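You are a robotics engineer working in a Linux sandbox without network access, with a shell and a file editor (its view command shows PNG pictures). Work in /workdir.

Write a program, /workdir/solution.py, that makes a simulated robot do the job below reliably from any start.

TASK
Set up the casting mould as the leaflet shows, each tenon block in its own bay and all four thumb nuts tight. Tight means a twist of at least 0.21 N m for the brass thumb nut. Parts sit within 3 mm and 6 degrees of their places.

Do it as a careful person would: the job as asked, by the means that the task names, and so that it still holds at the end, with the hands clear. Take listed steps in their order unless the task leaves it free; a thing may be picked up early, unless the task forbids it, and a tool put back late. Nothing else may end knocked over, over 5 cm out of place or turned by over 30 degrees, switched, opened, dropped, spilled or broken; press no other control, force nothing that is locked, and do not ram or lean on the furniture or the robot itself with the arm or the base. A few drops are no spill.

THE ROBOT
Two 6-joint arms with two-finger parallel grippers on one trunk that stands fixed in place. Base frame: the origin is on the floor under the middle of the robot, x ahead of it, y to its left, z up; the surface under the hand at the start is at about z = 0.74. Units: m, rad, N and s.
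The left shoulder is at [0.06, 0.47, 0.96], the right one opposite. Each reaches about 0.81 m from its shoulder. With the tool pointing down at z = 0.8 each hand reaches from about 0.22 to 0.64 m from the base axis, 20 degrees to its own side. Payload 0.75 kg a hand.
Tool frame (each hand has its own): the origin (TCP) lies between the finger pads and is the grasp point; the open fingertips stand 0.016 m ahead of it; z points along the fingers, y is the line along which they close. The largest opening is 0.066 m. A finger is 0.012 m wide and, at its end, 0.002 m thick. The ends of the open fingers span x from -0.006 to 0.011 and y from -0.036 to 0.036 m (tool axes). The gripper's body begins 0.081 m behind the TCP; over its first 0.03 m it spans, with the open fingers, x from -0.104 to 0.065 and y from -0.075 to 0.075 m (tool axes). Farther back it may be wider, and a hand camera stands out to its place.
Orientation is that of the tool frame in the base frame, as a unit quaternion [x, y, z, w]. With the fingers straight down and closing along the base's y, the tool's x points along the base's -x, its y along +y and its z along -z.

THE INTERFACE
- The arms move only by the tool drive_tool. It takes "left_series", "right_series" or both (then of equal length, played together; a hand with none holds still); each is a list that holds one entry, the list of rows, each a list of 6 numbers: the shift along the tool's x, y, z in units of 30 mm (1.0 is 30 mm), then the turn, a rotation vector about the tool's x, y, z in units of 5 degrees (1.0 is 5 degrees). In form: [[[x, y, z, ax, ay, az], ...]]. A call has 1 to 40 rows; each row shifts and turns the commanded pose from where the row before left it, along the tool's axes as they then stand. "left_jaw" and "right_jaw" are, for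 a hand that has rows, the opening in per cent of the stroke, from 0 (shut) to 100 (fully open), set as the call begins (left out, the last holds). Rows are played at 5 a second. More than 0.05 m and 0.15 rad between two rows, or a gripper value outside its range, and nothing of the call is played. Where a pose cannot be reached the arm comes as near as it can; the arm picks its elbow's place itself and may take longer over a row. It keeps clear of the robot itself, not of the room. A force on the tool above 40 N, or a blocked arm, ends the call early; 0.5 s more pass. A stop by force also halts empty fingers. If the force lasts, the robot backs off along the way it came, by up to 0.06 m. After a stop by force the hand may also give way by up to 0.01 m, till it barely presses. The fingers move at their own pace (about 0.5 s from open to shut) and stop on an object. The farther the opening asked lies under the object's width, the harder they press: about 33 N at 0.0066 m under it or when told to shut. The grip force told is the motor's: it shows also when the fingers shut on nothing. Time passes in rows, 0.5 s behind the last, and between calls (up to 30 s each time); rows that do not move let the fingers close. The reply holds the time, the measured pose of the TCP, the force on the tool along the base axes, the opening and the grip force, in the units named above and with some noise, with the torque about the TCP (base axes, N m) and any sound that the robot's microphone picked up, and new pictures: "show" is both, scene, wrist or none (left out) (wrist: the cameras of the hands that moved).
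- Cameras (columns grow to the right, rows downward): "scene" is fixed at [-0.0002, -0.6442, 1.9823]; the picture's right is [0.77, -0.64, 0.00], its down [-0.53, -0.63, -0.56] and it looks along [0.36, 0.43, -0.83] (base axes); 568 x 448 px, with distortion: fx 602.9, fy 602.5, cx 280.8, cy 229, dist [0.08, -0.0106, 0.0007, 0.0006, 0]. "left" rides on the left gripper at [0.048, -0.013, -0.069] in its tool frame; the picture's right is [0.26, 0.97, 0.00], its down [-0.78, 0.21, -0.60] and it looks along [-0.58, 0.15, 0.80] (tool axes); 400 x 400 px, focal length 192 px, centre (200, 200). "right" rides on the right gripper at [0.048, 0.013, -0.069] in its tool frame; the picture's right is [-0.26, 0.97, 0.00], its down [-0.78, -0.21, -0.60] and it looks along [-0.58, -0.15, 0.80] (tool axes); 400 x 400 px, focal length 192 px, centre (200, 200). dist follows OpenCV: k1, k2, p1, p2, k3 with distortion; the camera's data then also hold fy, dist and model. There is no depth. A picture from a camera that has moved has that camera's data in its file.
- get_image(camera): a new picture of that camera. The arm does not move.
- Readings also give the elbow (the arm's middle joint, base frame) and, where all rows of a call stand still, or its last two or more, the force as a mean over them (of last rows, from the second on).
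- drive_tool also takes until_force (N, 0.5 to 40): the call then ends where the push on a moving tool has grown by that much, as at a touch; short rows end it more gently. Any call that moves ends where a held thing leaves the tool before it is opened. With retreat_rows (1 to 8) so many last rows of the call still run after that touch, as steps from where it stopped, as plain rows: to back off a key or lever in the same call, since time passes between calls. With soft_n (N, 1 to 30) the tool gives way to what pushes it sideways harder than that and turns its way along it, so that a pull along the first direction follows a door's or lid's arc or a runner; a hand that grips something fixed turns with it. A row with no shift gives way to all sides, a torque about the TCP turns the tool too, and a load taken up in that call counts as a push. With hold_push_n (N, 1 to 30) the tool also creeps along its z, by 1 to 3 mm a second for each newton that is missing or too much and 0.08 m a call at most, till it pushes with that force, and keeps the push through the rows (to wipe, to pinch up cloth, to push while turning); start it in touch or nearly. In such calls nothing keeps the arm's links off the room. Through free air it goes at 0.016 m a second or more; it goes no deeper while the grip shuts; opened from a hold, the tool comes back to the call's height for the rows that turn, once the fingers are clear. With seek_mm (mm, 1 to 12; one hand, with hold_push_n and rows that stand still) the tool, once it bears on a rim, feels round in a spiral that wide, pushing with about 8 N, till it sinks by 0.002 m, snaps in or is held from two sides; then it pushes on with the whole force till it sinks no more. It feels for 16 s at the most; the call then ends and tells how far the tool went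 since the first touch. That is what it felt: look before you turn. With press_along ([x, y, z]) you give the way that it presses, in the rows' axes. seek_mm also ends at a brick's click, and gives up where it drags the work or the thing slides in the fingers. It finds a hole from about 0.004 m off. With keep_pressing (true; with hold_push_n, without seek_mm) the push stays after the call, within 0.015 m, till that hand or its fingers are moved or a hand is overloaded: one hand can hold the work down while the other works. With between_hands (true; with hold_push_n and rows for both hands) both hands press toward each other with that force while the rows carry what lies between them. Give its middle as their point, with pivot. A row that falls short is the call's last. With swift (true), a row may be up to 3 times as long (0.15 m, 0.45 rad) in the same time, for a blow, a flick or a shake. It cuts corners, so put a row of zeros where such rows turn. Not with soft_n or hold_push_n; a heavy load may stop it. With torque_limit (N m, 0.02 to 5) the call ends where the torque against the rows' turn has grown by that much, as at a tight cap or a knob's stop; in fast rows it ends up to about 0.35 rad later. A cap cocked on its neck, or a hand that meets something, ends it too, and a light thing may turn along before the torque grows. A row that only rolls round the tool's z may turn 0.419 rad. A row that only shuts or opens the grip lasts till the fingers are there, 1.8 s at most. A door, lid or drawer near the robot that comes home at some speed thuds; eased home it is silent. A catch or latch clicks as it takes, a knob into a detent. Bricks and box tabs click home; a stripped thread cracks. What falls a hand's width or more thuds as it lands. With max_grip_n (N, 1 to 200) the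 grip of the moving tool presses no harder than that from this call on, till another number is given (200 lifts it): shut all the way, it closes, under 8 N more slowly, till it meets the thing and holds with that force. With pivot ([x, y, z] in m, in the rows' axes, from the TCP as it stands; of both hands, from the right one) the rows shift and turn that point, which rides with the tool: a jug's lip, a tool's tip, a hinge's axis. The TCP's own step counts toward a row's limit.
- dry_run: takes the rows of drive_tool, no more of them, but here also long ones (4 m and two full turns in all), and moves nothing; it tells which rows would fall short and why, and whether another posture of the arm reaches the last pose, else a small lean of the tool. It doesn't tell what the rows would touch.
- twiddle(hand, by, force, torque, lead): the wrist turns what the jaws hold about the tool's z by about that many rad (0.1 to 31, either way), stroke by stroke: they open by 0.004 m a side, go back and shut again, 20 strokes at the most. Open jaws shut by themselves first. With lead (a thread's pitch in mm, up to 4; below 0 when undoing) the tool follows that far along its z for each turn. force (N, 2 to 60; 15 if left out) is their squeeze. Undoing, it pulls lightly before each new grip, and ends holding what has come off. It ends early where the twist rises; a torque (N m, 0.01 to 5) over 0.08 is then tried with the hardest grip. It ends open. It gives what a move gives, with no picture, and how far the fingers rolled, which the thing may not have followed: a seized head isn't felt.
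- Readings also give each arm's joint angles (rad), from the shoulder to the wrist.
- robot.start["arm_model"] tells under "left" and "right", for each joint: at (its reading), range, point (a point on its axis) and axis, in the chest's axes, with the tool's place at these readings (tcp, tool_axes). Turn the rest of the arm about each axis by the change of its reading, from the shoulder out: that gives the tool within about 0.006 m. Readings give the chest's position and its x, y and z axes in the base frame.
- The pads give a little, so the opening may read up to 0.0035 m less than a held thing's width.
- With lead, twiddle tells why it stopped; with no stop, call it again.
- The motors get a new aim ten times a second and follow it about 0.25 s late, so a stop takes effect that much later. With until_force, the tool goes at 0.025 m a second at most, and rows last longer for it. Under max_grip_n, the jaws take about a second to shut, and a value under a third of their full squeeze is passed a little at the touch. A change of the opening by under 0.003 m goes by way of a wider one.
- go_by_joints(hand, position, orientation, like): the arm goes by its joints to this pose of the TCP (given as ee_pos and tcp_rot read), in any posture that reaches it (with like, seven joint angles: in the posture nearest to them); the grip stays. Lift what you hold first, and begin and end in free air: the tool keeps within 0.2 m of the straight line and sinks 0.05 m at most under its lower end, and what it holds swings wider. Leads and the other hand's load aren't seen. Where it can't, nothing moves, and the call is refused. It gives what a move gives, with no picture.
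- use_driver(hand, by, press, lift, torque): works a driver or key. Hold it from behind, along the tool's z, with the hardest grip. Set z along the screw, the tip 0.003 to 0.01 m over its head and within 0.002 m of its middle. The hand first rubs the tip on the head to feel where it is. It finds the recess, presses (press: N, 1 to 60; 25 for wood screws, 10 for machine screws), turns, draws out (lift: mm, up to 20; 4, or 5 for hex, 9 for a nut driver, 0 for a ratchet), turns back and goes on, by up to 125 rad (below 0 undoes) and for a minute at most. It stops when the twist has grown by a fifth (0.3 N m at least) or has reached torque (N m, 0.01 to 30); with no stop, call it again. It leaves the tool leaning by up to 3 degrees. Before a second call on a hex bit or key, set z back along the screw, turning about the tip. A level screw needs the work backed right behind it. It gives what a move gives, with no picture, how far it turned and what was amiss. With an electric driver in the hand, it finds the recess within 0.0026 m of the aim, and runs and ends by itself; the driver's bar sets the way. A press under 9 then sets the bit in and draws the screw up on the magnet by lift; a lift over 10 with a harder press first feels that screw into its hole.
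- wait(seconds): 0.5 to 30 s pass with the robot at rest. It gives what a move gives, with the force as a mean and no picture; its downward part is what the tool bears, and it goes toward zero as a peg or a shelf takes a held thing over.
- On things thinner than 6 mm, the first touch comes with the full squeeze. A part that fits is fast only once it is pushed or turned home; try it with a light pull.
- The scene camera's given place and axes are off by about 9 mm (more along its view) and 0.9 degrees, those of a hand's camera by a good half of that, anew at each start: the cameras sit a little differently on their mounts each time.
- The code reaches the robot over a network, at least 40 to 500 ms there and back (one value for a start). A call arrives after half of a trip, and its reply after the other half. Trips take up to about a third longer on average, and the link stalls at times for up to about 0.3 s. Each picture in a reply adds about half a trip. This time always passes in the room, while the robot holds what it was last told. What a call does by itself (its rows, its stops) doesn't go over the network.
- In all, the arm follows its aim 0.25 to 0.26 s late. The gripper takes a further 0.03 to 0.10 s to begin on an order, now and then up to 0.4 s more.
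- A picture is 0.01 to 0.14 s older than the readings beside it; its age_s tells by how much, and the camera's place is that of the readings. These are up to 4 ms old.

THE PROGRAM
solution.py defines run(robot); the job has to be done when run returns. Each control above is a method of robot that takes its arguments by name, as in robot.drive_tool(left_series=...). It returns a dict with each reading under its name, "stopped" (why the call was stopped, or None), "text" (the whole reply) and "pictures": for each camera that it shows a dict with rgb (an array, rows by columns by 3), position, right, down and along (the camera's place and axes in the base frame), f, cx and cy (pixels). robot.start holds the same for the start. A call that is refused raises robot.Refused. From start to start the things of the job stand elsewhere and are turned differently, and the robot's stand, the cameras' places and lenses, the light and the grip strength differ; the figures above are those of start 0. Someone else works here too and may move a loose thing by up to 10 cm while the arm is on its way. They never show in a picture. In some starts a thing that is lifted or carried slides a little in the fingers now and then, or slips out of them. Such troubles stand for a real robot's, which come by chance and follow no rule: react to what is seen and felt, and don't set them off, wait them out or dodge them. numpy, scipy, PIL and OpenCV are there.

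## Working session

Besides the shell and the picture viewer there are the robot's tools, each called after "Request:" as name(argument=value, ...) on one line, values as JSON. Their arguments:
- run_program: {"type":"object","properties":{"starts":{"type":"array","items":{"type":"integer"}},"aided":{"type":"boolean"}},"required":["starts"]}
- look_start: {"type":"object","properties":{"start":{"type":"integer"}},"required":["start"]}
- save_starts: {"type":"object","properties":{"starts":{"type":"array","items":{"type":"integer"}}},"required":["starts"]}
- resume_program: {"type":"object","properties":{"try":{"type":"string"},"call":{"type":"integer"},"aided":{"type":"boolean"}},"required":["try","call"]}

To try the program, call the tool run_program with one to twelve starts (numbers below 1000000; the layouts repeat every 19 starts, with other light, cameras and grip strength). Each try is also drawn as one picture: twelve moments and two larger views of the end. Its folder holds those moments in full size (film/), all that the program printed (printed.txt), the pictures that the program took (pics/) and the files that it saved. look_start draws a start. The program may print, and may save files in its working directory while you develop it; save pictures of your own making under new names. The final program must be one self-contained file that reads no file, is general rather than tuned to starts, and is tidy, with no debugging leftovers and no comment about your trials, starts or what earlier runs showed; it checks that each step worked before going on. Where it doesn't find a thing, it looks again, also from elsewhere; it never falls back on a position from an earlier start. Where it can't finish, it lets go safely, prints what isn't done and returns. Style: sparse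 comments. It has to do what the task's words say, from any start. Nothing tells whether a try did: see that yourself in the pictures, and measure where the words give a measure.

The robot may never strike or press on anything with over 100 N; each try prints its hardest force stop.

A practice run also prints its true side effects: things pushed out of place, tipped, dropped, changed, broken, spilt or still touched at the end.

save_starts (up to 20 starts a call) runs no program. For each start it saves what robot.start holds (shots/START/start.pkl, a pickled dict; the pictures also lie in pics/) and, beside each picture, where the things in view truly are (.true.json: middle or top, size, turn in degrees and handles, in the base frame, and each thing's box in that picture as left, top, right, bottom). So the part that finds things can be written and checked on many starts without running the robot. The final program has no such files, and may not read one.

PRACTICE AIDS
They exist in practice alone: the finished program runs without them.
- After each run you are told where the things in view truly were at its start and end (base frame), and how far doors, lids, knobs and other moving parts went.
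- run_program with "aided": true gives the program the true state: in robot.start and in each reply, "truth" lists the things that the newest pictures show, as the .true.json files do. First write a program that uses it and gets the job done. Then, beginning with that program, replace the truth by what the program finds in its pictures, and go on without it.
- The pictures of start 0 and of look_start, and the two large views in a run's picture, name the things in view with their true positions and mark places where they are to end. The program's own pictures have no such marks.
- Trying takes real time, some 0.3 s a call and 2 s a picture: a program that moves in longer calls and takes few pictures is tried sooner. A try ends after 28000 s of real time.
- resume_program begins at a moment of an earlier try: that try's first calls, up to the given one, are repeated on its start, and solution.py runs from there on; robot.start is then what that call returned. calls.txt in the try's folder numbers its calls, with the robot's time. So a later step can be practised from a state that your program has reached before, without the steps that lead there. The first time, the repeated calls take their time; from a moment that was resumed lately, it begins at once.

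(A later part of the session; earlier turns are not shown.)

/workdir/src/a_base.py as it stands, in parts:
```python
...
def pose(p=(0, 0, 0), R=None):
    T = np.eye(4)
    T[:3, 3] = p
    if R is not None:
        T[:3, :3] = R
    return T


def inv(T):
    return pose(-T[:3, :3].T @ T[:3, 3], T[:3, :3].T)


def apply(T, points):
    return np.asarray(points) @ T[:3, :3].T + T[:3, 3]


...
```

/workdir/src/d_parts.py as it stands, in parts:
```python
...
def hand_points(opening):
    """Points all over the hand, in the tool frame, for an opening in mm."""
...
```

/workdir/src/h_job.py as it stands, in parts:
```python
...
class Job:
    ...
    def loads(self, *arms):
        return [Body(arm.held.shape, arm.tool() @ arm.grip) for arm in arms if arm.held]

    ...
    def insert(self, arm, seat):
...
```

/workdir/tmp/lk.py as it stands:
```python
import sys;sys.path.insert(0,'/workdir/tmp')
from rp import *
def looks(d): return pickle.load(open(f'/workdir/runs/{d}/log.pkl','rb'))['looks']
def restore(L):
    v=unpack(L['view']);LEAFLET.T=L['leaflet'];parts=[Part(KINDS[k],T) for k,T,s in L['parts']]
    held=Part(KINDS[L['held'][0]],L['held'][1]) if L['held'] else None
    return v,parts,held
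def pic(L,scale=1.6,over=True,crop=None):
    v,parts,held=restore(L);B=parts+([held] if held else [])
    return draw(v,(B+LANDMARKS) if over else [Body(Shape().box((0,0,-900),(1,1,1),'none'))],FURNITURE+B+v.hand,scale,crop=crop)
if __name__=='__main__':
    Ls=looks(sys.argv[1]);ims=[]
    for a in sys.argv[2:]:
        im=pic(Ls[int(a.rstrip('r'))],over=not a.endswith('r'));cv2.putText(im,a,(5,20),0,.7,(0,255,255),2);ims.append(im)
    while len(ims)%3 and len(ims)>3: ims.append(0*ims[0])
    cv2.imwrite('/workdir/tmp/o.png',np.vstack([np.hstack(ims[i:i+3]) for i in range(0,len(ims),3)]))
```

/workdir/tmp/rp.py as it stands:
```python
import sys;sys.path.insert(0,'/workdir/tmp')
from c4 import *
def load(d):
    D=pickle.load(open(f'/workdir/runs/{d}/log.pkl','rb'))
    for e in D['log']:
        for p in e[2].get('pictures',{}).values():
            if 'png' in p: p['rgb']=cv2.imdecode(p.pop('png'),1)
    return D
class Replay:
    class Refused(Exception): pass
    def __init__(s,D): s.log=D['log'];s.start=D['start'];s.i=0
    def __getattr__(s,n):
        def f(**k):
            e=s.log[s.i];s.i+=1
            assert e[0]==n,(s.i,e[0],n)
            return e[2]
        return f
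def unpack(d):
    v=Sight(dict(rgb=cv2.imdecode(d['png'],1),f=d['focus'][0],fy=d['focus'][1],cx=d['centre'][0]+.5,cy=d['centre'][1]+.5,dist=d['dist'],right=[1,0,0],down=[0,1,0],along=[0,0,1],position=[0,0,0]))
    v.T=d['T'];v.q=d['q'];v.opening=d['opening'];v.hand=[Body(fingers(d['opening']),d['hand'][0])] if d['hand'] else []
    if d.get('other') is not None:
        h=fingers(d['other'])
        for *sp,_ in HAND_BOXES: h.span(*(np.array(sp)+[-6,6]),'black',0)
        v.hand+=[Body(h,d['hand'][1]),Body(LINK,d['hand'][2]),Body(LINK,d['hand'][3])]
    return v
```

View /workdir/tmp/o1.png

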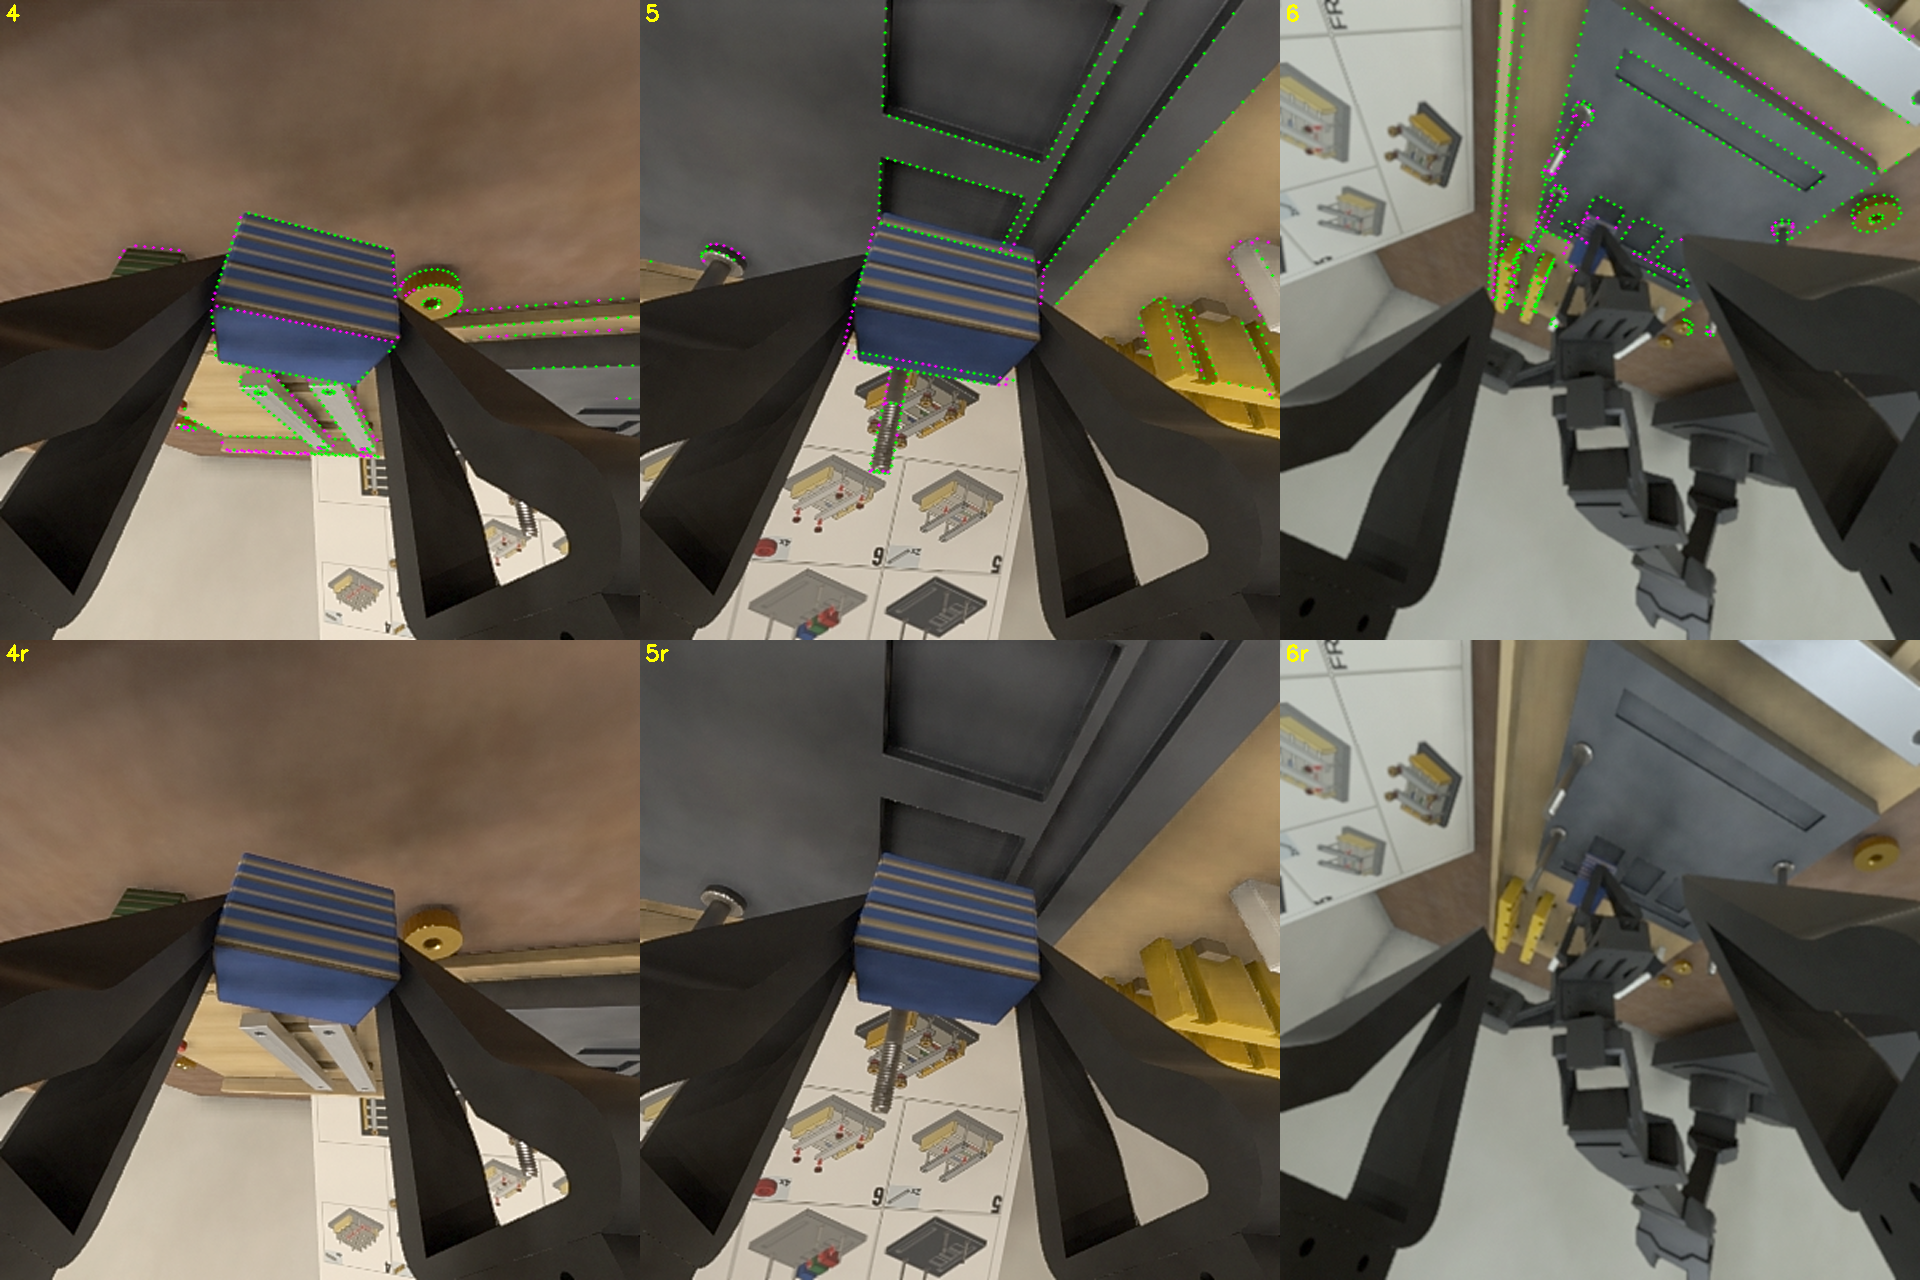

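View /workdir/tmp/o2.png

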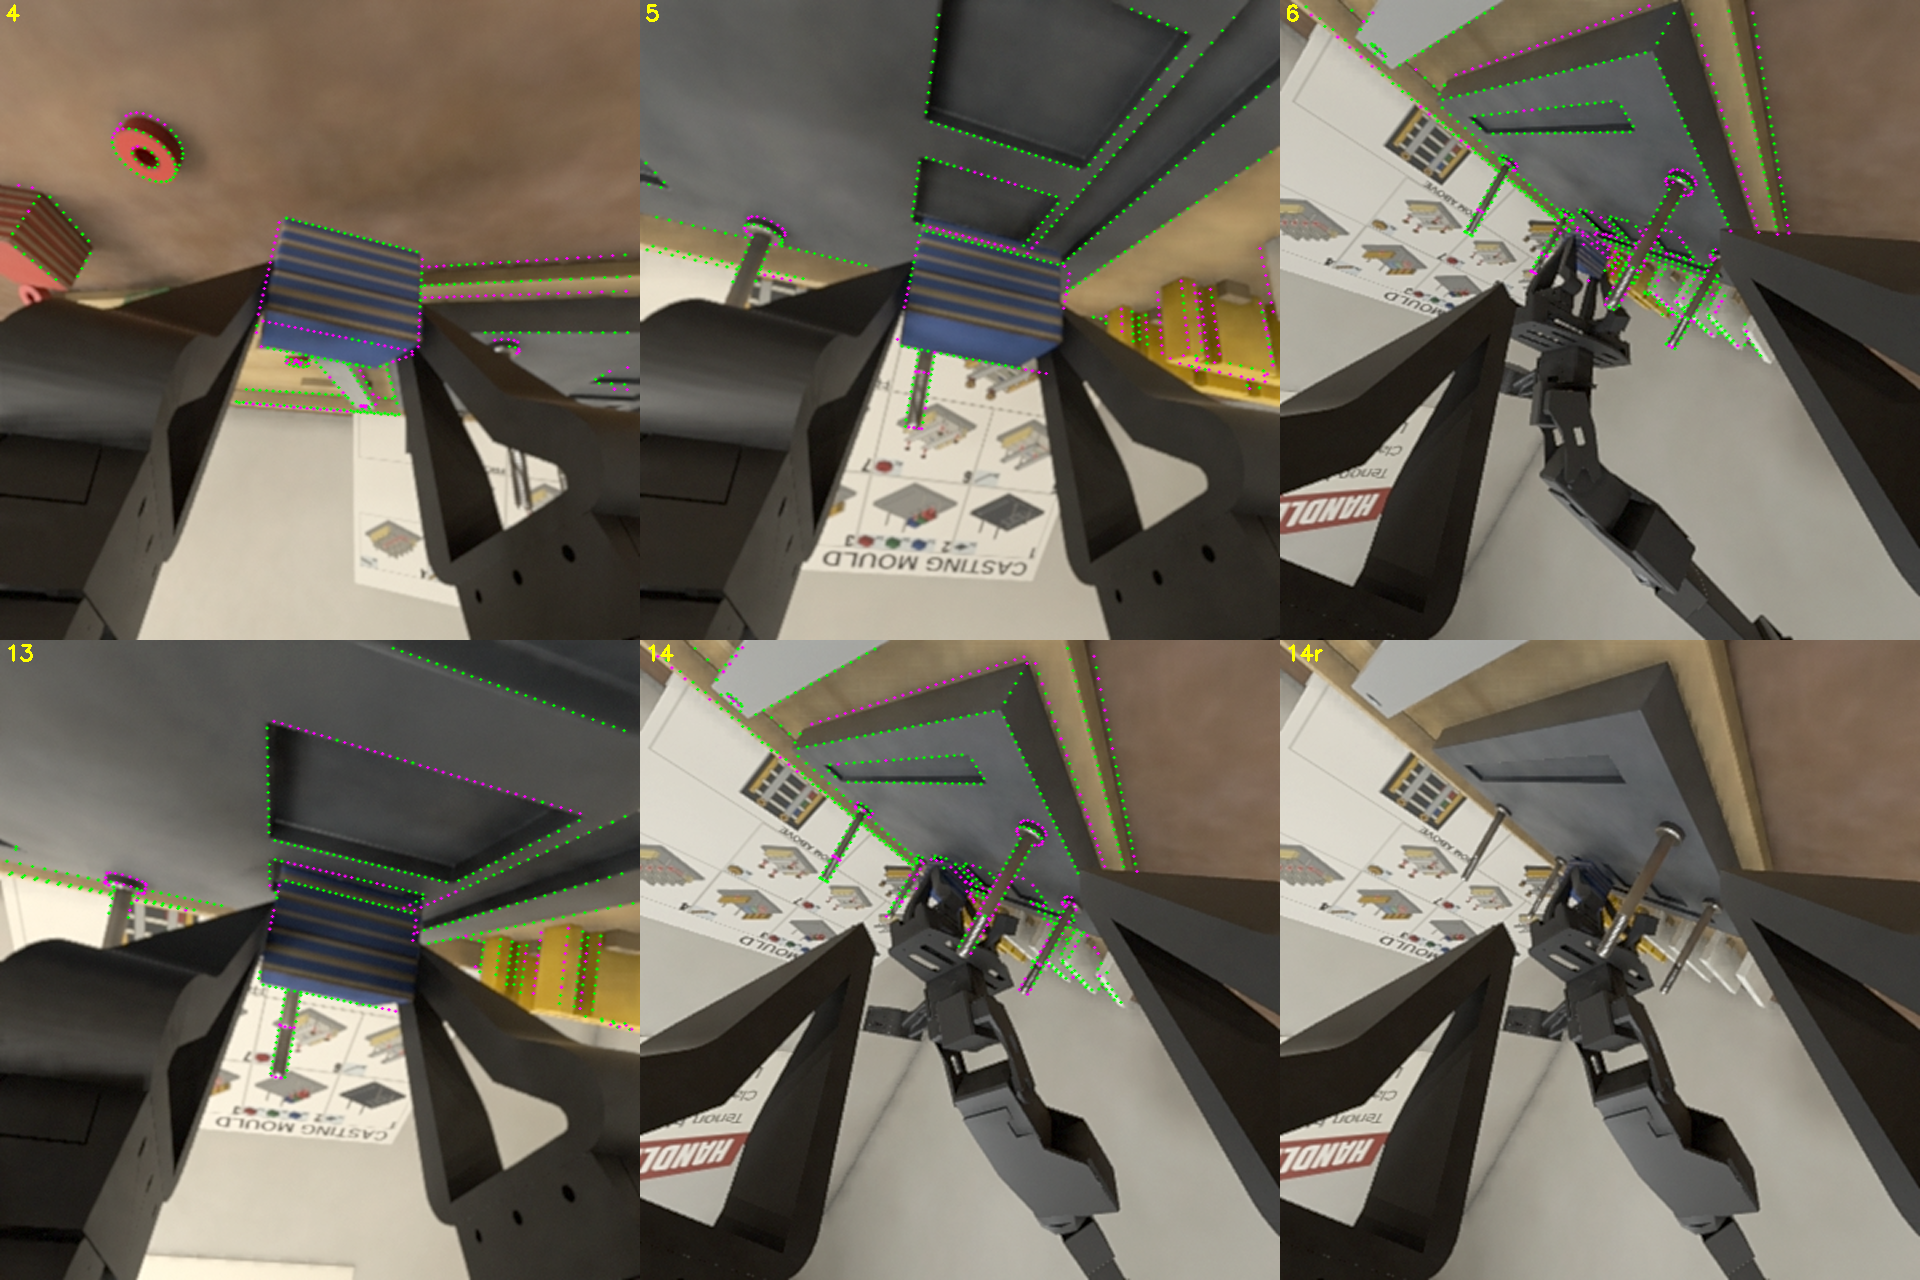

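```bash
cd /workdir && export OPENBLAS_NUM_THREADS=1 && cat > tmp/q6.py <<'EOF'
import sys;sys.path.insert(0,'/workdir/tmp')
from lk import *
import glob
ims=[]
for d in sorted(glob.glob('runs/01[2-6]_start*')):
    d=d[5:]
    try: Ls=looks(d)
    except Exception as e: continue
    last=None
    for n,L in enumerate(Ls):
        if L['held'] and L['held'][0]<3 and L['held'][0]!=last:
            last=L['held'][0]
            try: v,parts,held=restore(L)
            except Exception as e: continue
            im=cv2.resize(v.rgb[110:270,110:290].astype(np.uint8)[...,::-1],None,fx=1.75,fy=1.75,interpolation=cv2.INTER_CUBIC)
            cv2.putText(im,d[1:3]+'_'+d[9:]+':%d'%n,(3,15),0,.5,(0,255,255),1);ims.append(im)
print(len(ims));ims=ims[-24:]
while len(ims)%6: ims.append(0*ims[0])
cv2.imwrite('tmp/o.png',np.vstack([np.hstack(ims[i:i+6]) for i in range(0,len(ims),6)]))
EOF
python3 tmp/q6.py
```

```text
8
```

View /workdir/tmp/o.png

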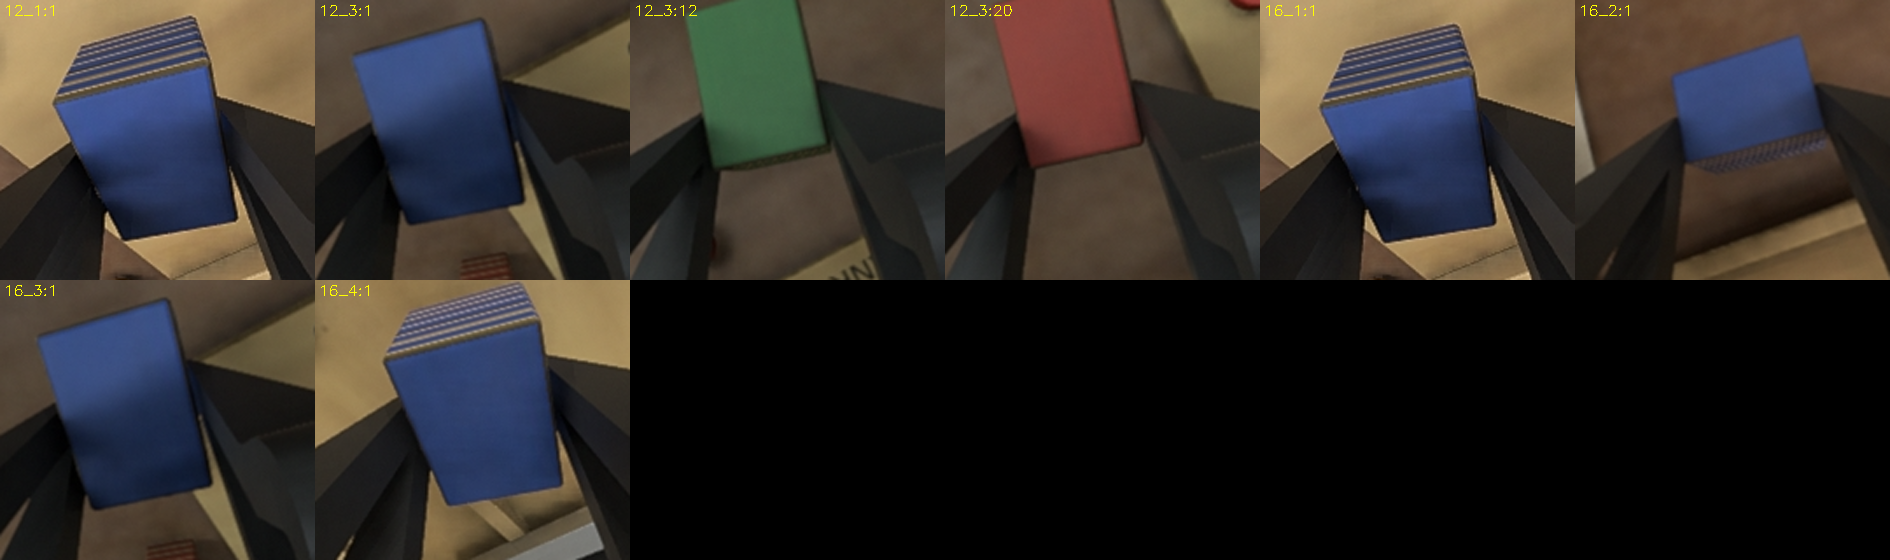

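```bash
cd /workdir && export OPENBLAS_NUM_THREADS=1 && cat tmp/rp.py | head -40; python3 tmp/lk.py 016_start1 3 4 4r && cp tmp/o.png tmp/o1.png && python3 tmp/lk.py 016_start2 0 1 2 3 1r 2r && cp tmp/o.png tmp/o2.png && python3 tmp/lk.py 016_start10 0 0r && cp tmp/o.png tmp/o3.png && python3 tmp/lk.py 016_start8 0 0r && python3 -c "
import cv2,numpy as np
a=cv2.imread('/workdir/tmp/o1.png');b=cv2.imread('/workdir/tmp/o3.png');c=cv2.imread('/workdir/tmp/o.png')
cv2.imwrite('/workdir/tmp/o1.png',np.vstack([a,np.hstack([b[:,:640],c])]))"
```

```text
import sys;sys.path.insert(0,'/workdir/tmp')
from c4 import *
def load(d):
    D=pickle.load(open(f'/workdir/runs/{d}/log.pkl','rb'))
    for e in D['log']:
        for p in e[2].get('pictures',{}).values():
            if 'png' in p: p['rgb']=cv2.imdecode(p.pop('png'),1)
    return D
class Replay:
    class Refused(Exception): pass
    def __init__(s,D): s.log=D['log'];s.start=D['start'];s.i=0
    def __getattr__(s,n):
        def f(**k):
            e=s.log[s.i];s.i+=1
            assert e[0]==n,(s.i,e[0],n)
            return e[2]
        return f
def unpack(d):
    v=Sight(dict(rgb=cv2.imdecode(d['png'],1),f=d['focus'][0],fy=d['focus'][1],cx=d['centre'][0]+.5,cy=d['centre'][1]+.5,dist=d['dist'],right=[1,0,0],down=[0,1,0],along=[0,0,1],position=[0,0,0]))
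    v.T=d['T'];v.q=d['q'];v.opening=d['opening'];v.hand=[Body(fingers(d['opening']),d['hand'][0])] if d['hand'] else []
    if d.get('other') is not None:
        h=fingers(d['other'])
        for *sp,_ in HAND_BOXES: h.span(*(np.array(sp)+[-6,6]),'black',0)
        v.hand+=[Body(h,d['hand'][1]),Body(LINK,d['hand'][2]),Body(LINK,d['hand'][3])]
    return v
```

View /workdir/tmp/o1.png

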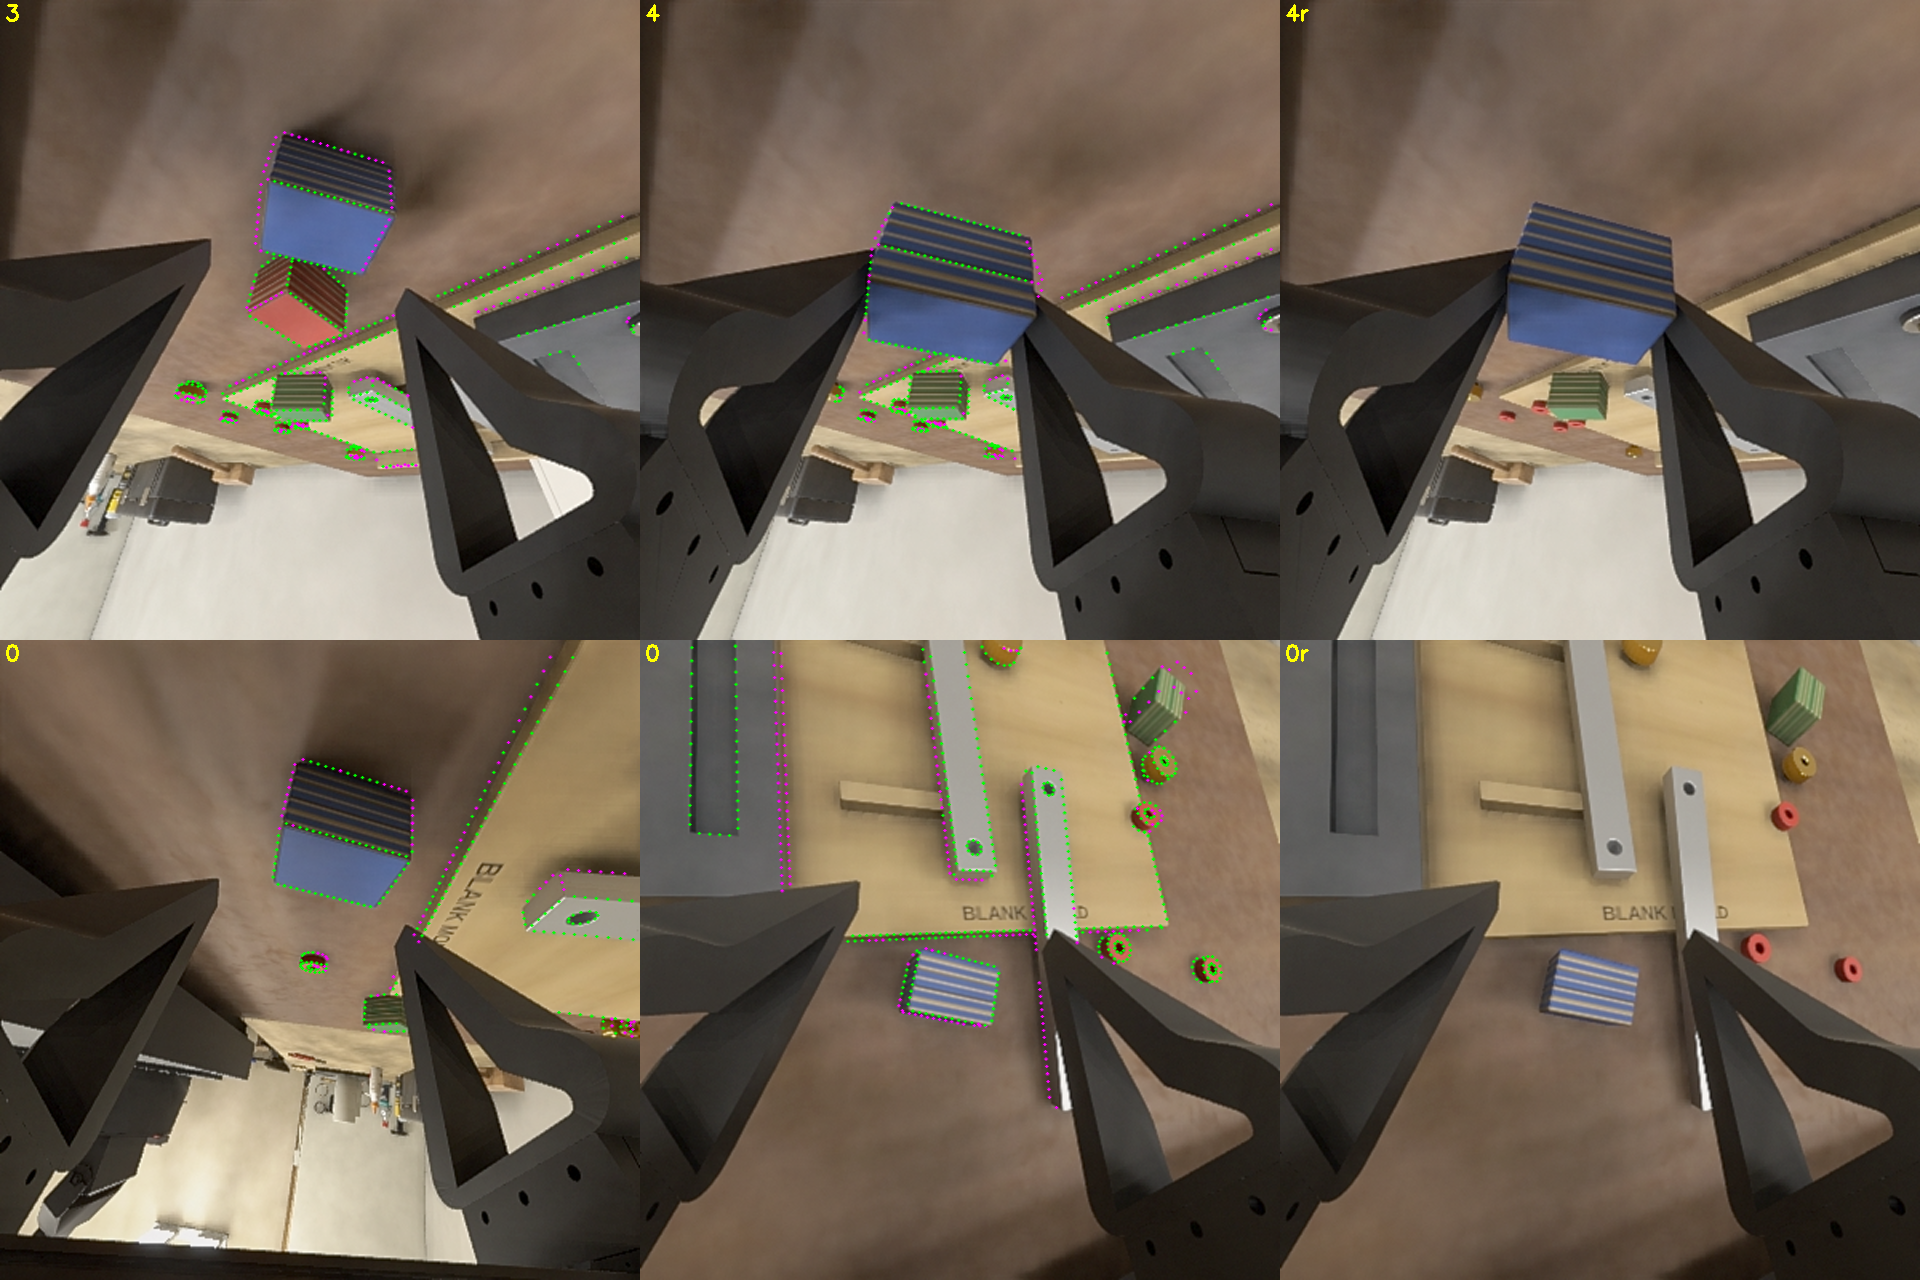

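View /workdir/tmp/o2.png

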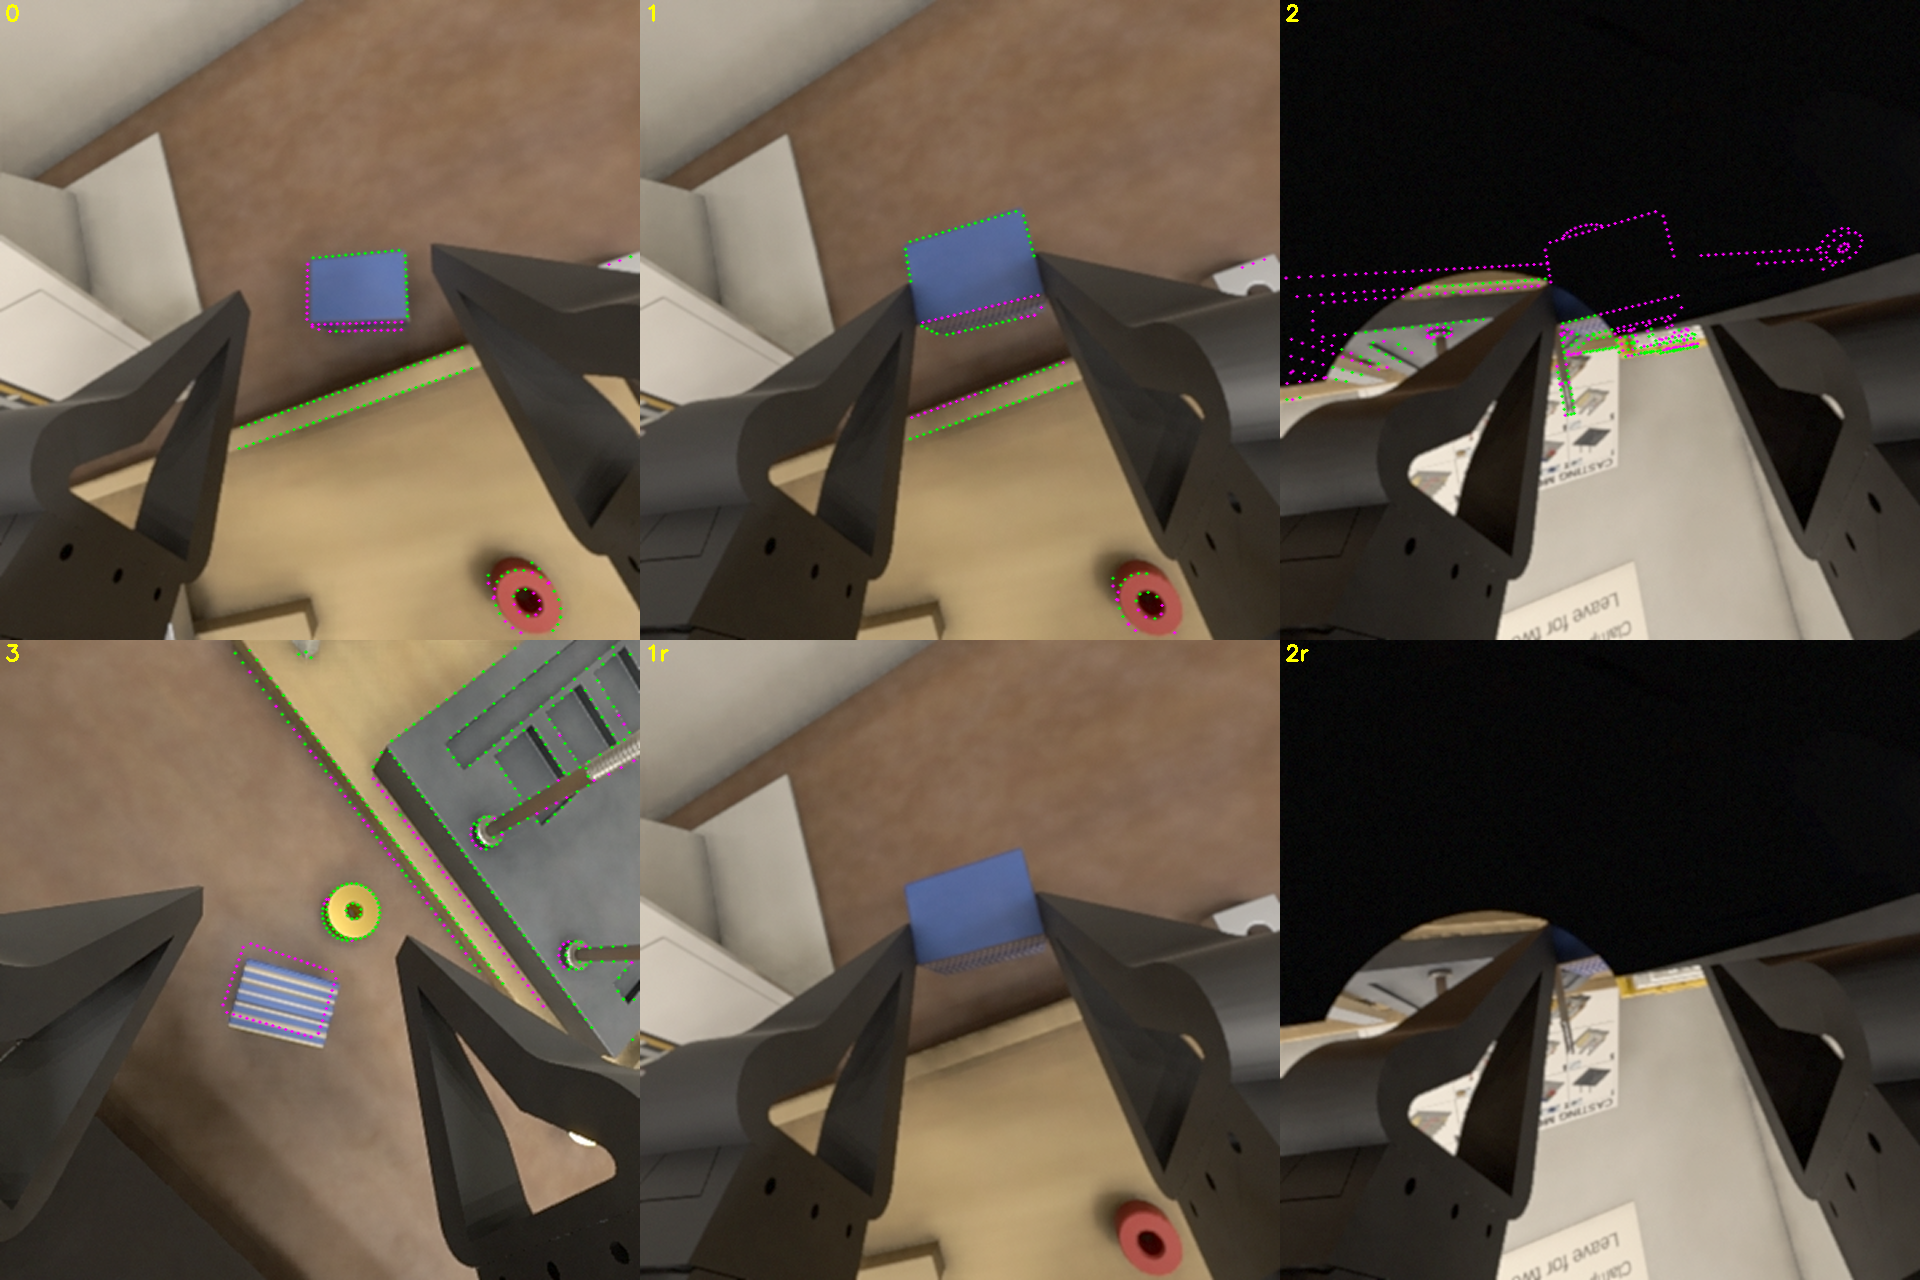

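```bash
cd /workdir && export OPENBLAS_NUM_THREADS=1 && cat > tmp/lg.py <<'EOF'
import sys;sys.path.insert(0,'/workdir/tmp')
from rp import *
D=pickle.load(open(f'/workdir/runs/{sys.argv[1]}/log.pkl','rb'))
for n in range(int(sys.argv[2]),int(sys.argv[3])+1):
    nm,k,r,tag,A=D['log'][n-1]
    if nm=='get_image': print(n,nm,k);continue
    h='left' if 'left_series' in k or k.get('hand')=='left' else 'right';s=np.array([-1,1,1,-1,1,-1]) if h=='left' else 1
    aim=D['log'][min(n,len(D['log'])-1)][4][h=='right'][0]
    print(n,nm,h,len(k.get(h+'_series',[[]])[0]),{a:b for a,b in k.items() if 'series' not in a and a not in('like','position','orientation')},'q',(np.array(r[h+'_joint angles'])[[0,1,3,4,5,6]]*s).round(2).tolist(),'aim',aim.round(2).tolist(),'F',r[h+'_wrist_force'],'w',r[h+'_grip_width'],r['stopped'],'|',r['text'].split('\n')[0][:150] if len(sys.argv)>4 else '')
EOF
python3 tmp/lg.py 016_start2 38 55 t; ls runs/016_start2/film
```

```text
38 get_image {'camera': 'right'}
39 drive_tool right 31 {} q [1.45, 0.98, 0.98, -0.83, 0.85, 1.33] aim [1.45, 1.01, 0.96, -0.84, 0.86, 1.33] F [-2.2, -19.9, 5.6] w 0.0438 None | time: 92.8
40 get_image {'camera': 'right'}
41 drive_tool right 6 {} q [1.45, 0.98, 0.98, -0.83, 0.85, 1.33] aim [1.44, 1.04, 0.95, -0.86, 0.82, 1.37] F [-0.4, -12.8, 6.6] w 0.0438 None | time: 93.7
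42 drive_tool right 6 {} q [1.45, 0.98, 0.98, -0.84, 0.85, 1.33] aim [1.43, 1.08, 0.93, -0.89, 0.8, 1.41] F [-1.5, -15.8, 6.8] w 0.0438 None | time: 94.9
43 drive_tool right 4 {} q [1.45, 0.98, 0.98, -0.85, 0.82, 1.35] aim [1.43, 1.1, 0.92, -0.91, 0.77, 1.42] F [-0.4, 4.3, 4.0] w 0.0438 None | time: 96.2
44 drive_tool right 2 {} q [1.45, 0.96, 0.94, -0.8, 0.9, 1.26] aim [1.43, 1.01, 0.93, -0.86, 0.83, 1.35] F [0.8, 1.8, -7.6] w 0.0438 None | time: 97.4
45 drive_tool right 2 {'right_jaw': 92.42424242424242} q [1.45, 0.96, 0.94, -0.8, 0.9, 1.26] aim [1.43, 1.01, 0.93, -0.86, 0.83, 1.35] F [0.7, 1.9, -9.4] w 0.0609 None | time: 98.5
46 drive_tool right 7 {} q [1.45, 0.88, 0.87, -0.74, 0.99, 1.16] aim [1.43, 0.91, 0.91, -0.8, 0.9, 1.26] F [1.5, 4.9, -7.1] w 0.0609 None | time: 100.5
47 drive_tool right 25 {} q [-0.0, -0.49, 1.81, 0.0, 1.73, -0.01] aim [-0.0, -0.51, 2.0, 0.0, 1.55, -0.0] F [7.8, 0.3, 4.7] w 0.0609 None | time: 106.3
48 drive_tool left 23 {'left_jaw': 100.0} q [-1.24, 0.41, 2.02, 0.64, 1.08, 0.72] aim [-1.3, 0.46, 2.02, 0.68, 1.06, 0.75] F [-0.6, 7.1, 9.1] w 0.0659 None | time: 111.2
49 get_image {'camera': 'left'}
50 drive_tool left 6 {'left_jaw': 95.45454545454545} q [-1.24, 0.42, 2.02, 0.64, 1.08, 0.73] aim [-1.3, 0.52, 1.96, 0.65, 1.06, 0.7] F [-2.1, 10.8, 10.8] w 0.0627 None | time: 112.5
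51 drive_tool left 6 {'left_jaw': 95.45454545454545} q [-1.28, 0.43, 1.99, 0.64, 1.08, 0.75] aim [-1.34, 0.56, 1.92, 0.65, 1.04, 0.68] F [-1.7, 14.6, 15.1] w 0.0627 None | time: 114.3
52 drive_tool left 6 {'left_jaw': 95.45454545454545} q [-1.28, 0.44, 1.98, 0.64, 1.07, 0.72] aim [-1.34, 0.56, 1.92, 0.66, 1.02, 0.66] F [-1.6, 12.8, 12.3] w 0.0627 None | time: 116.1
53 drive_tool left 6 {'left_jaw': 95.45454545454545} q [-1.28, 0.43, 1.99, 0.64, 1.07, 0.71] aim [-1.34, 0.56, 1.92, 0.66, 1.02, 0.66] F [-1.4, 9.9, 10.0] w 0.0627 None | time: 117.8
54 drive_tool left 7 {} q [-1.28, 0.43, 1.99, 0.64, 1.07, 0.71] aim [-1.35, 0.64, 1.91, 0.69, 0.97, 0.61] F [-1.0, 11.4, 11.2] w 0.0627 None | time: 118.6
55 drive_tool left 2 {} q [-1.28, 0.43, 1.99, 0.64, 1.06, 0.72] aim [-1.35, 0.64, 1.91, 0.69, 0.97, 0.61] F [-1.3, 10.8, 12.4] w 0.0627 None | time: 119.6
00_0s.png
01_3s.png
02_16s.png
03_24s.png
04_31s.png
05_40s.png
06_81s.png
07_93s.png
08_99s.png
09_106s.png
10_119s.png
11_120s.png
```

View /workdir/runs/016_start2/film.png

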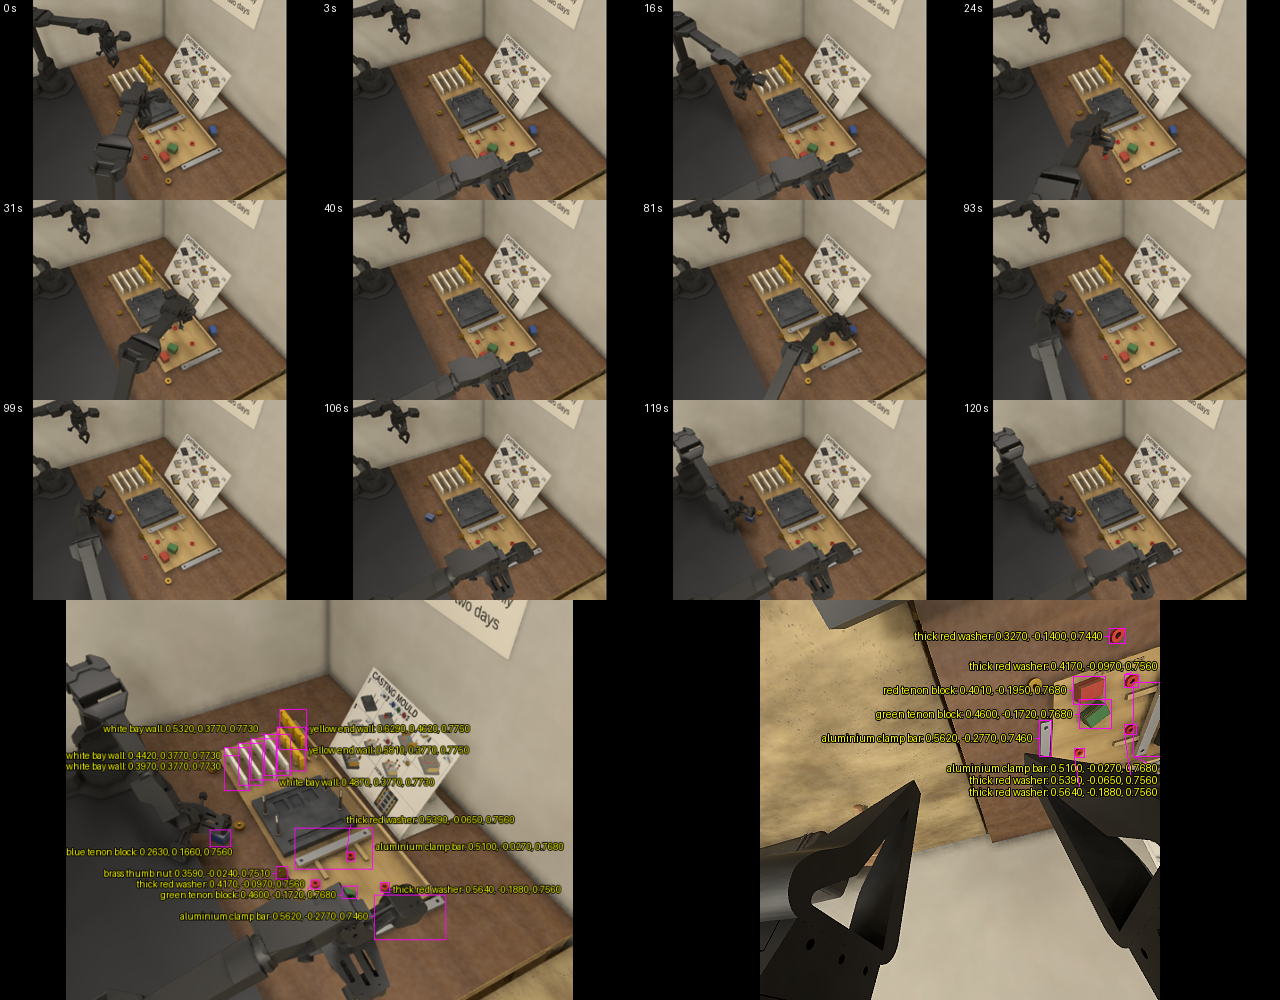

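```bash
cd /workdir && export OPENBLAS_NUM_THREADS=1 && cat > tmp/q7.py <<'EOF'
import sys;sys.path.insert(0,'/workdir/tmp')
from lk import *
D=load('016_start2');S=pickle.loads(list(pickle.load(open('runs/016_start2/snaps.pkl','rb')).values())[0]);F=inv(S['room']);print('frame',F[:3,3])
for n,h in ((39,'right'),(43,'right'),(44,'right'),(48,'left'),(50,'left'),(55,'left')):
    r=D['log'][n-1][2];T=pose(r[h+'_ee_pos'],Rotation.from_quat(r[h+'_tcp_rot']).as_matrix());P=apply(T,hand_points(44))
    print(n,'tcp',T[:3,3].round(3),'cam',apply(T,[.048,0,-.069]).round(3),[ (x,round(P[P[:,0]<x][:,2].min(initial=9),3)) for x in (.12,.14,.16,.18,.2,.22,.24)])
ims=[cv2.resize(D['start']['pictures']['scene']['rgb'][...,::-1],None,fx=800/448,fy=800/448)]
for k in (4,):
    pass
V=[unpack(v) for v in D['views']]
ims2=[cv2.convertScaleAbs(v.rgb[...,::-1],alpha=1.6) for v in V]
ims2=(ims2+[0*ims2[0]]*12)[:12]
cv2.imwrite('tmp/o.png',np.vstack([np.hstack(ims2[i:i+4]) for i in (0,4,8)]))
cv2.imwrite('tmp/o1.png',cv2.convertScaleAbs(ims[0],alpha=1.5))
EOF
python3 tmp/q7.py
```

```text
frame [0.483 0.111 0.752]
39 tcp [0.247 0.154 0.82 ] cam [0.177 0.111 0.836] [(0.12, np.float64(0.904)), (0.14, np.float64(0.865)), (0.16, np.float64(0.823)), (0.18, np.float64(0.823)), (0.2, np.float64(0.823)), (0.22, np.float64(0.813)), (0.24, np.float64(0.802))]
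43 tcp [0.247 0.161 0.822] cam [0.177 0.116 0.837] [(0.12, np.float64(0.904)), (0.14, np.float64(0.867)), (0.16, np.float64(0.823)), (0.18, np.float64(0.823)), (0.2, np.float64(0.823)), (0.22, np.float64(0.815)), (0.24, np.float64(0.805))]
44 tcp [0.248 0.158 0.842] cam [0.178 0.114 0.859] [(0.12, np.float64(0.926)), (0.14, np.float64(0.886)), (0.16, np.float64(0.845)), (0.18, np.float64(0.845)), (0.2, np.float64(0.845)), (0.22, np.float64(0.836)), (0.24, np.float64(0.826))]
48 tcp [0.266 0.199 0.819] cam [0.265 0.199 0.903] [(0.12, np.float64(0.965)), (0.14, np.float64(0.848)), (0.16, np.float64(0.837)), (0.18, np.float64(0.837)), (0.2, np.float64(0.837)), (0.22, np.float64(0.833)), (0.24, np.float64(0.816))]
50 tcp [0.267 0.198 0.819] cam [0.266 0.198 0.903] [(0.12, np.float64(0.88)), (0.14, np.float64(0.848)), (0.16, np.float64(0.837)), (0.18, np.float64(0.837)), (0.2, np.float64(0.837)), (0.22, np.float64(0.833)), (0.24, np.float64(0.818))]
55 tcp [0.258 0.178 0.817] cam [0.257 0.181 0.901] [(0.12, np.float64(0.858)), (0.14, np.float64(0.836)), (0.16, np.float64(0.836)), (0.18, np.float64(0.836)), (0.2, np.float64(0.836)), (0.22, np.float64(0.822)), (0.24, np.float64(0.808))]
```

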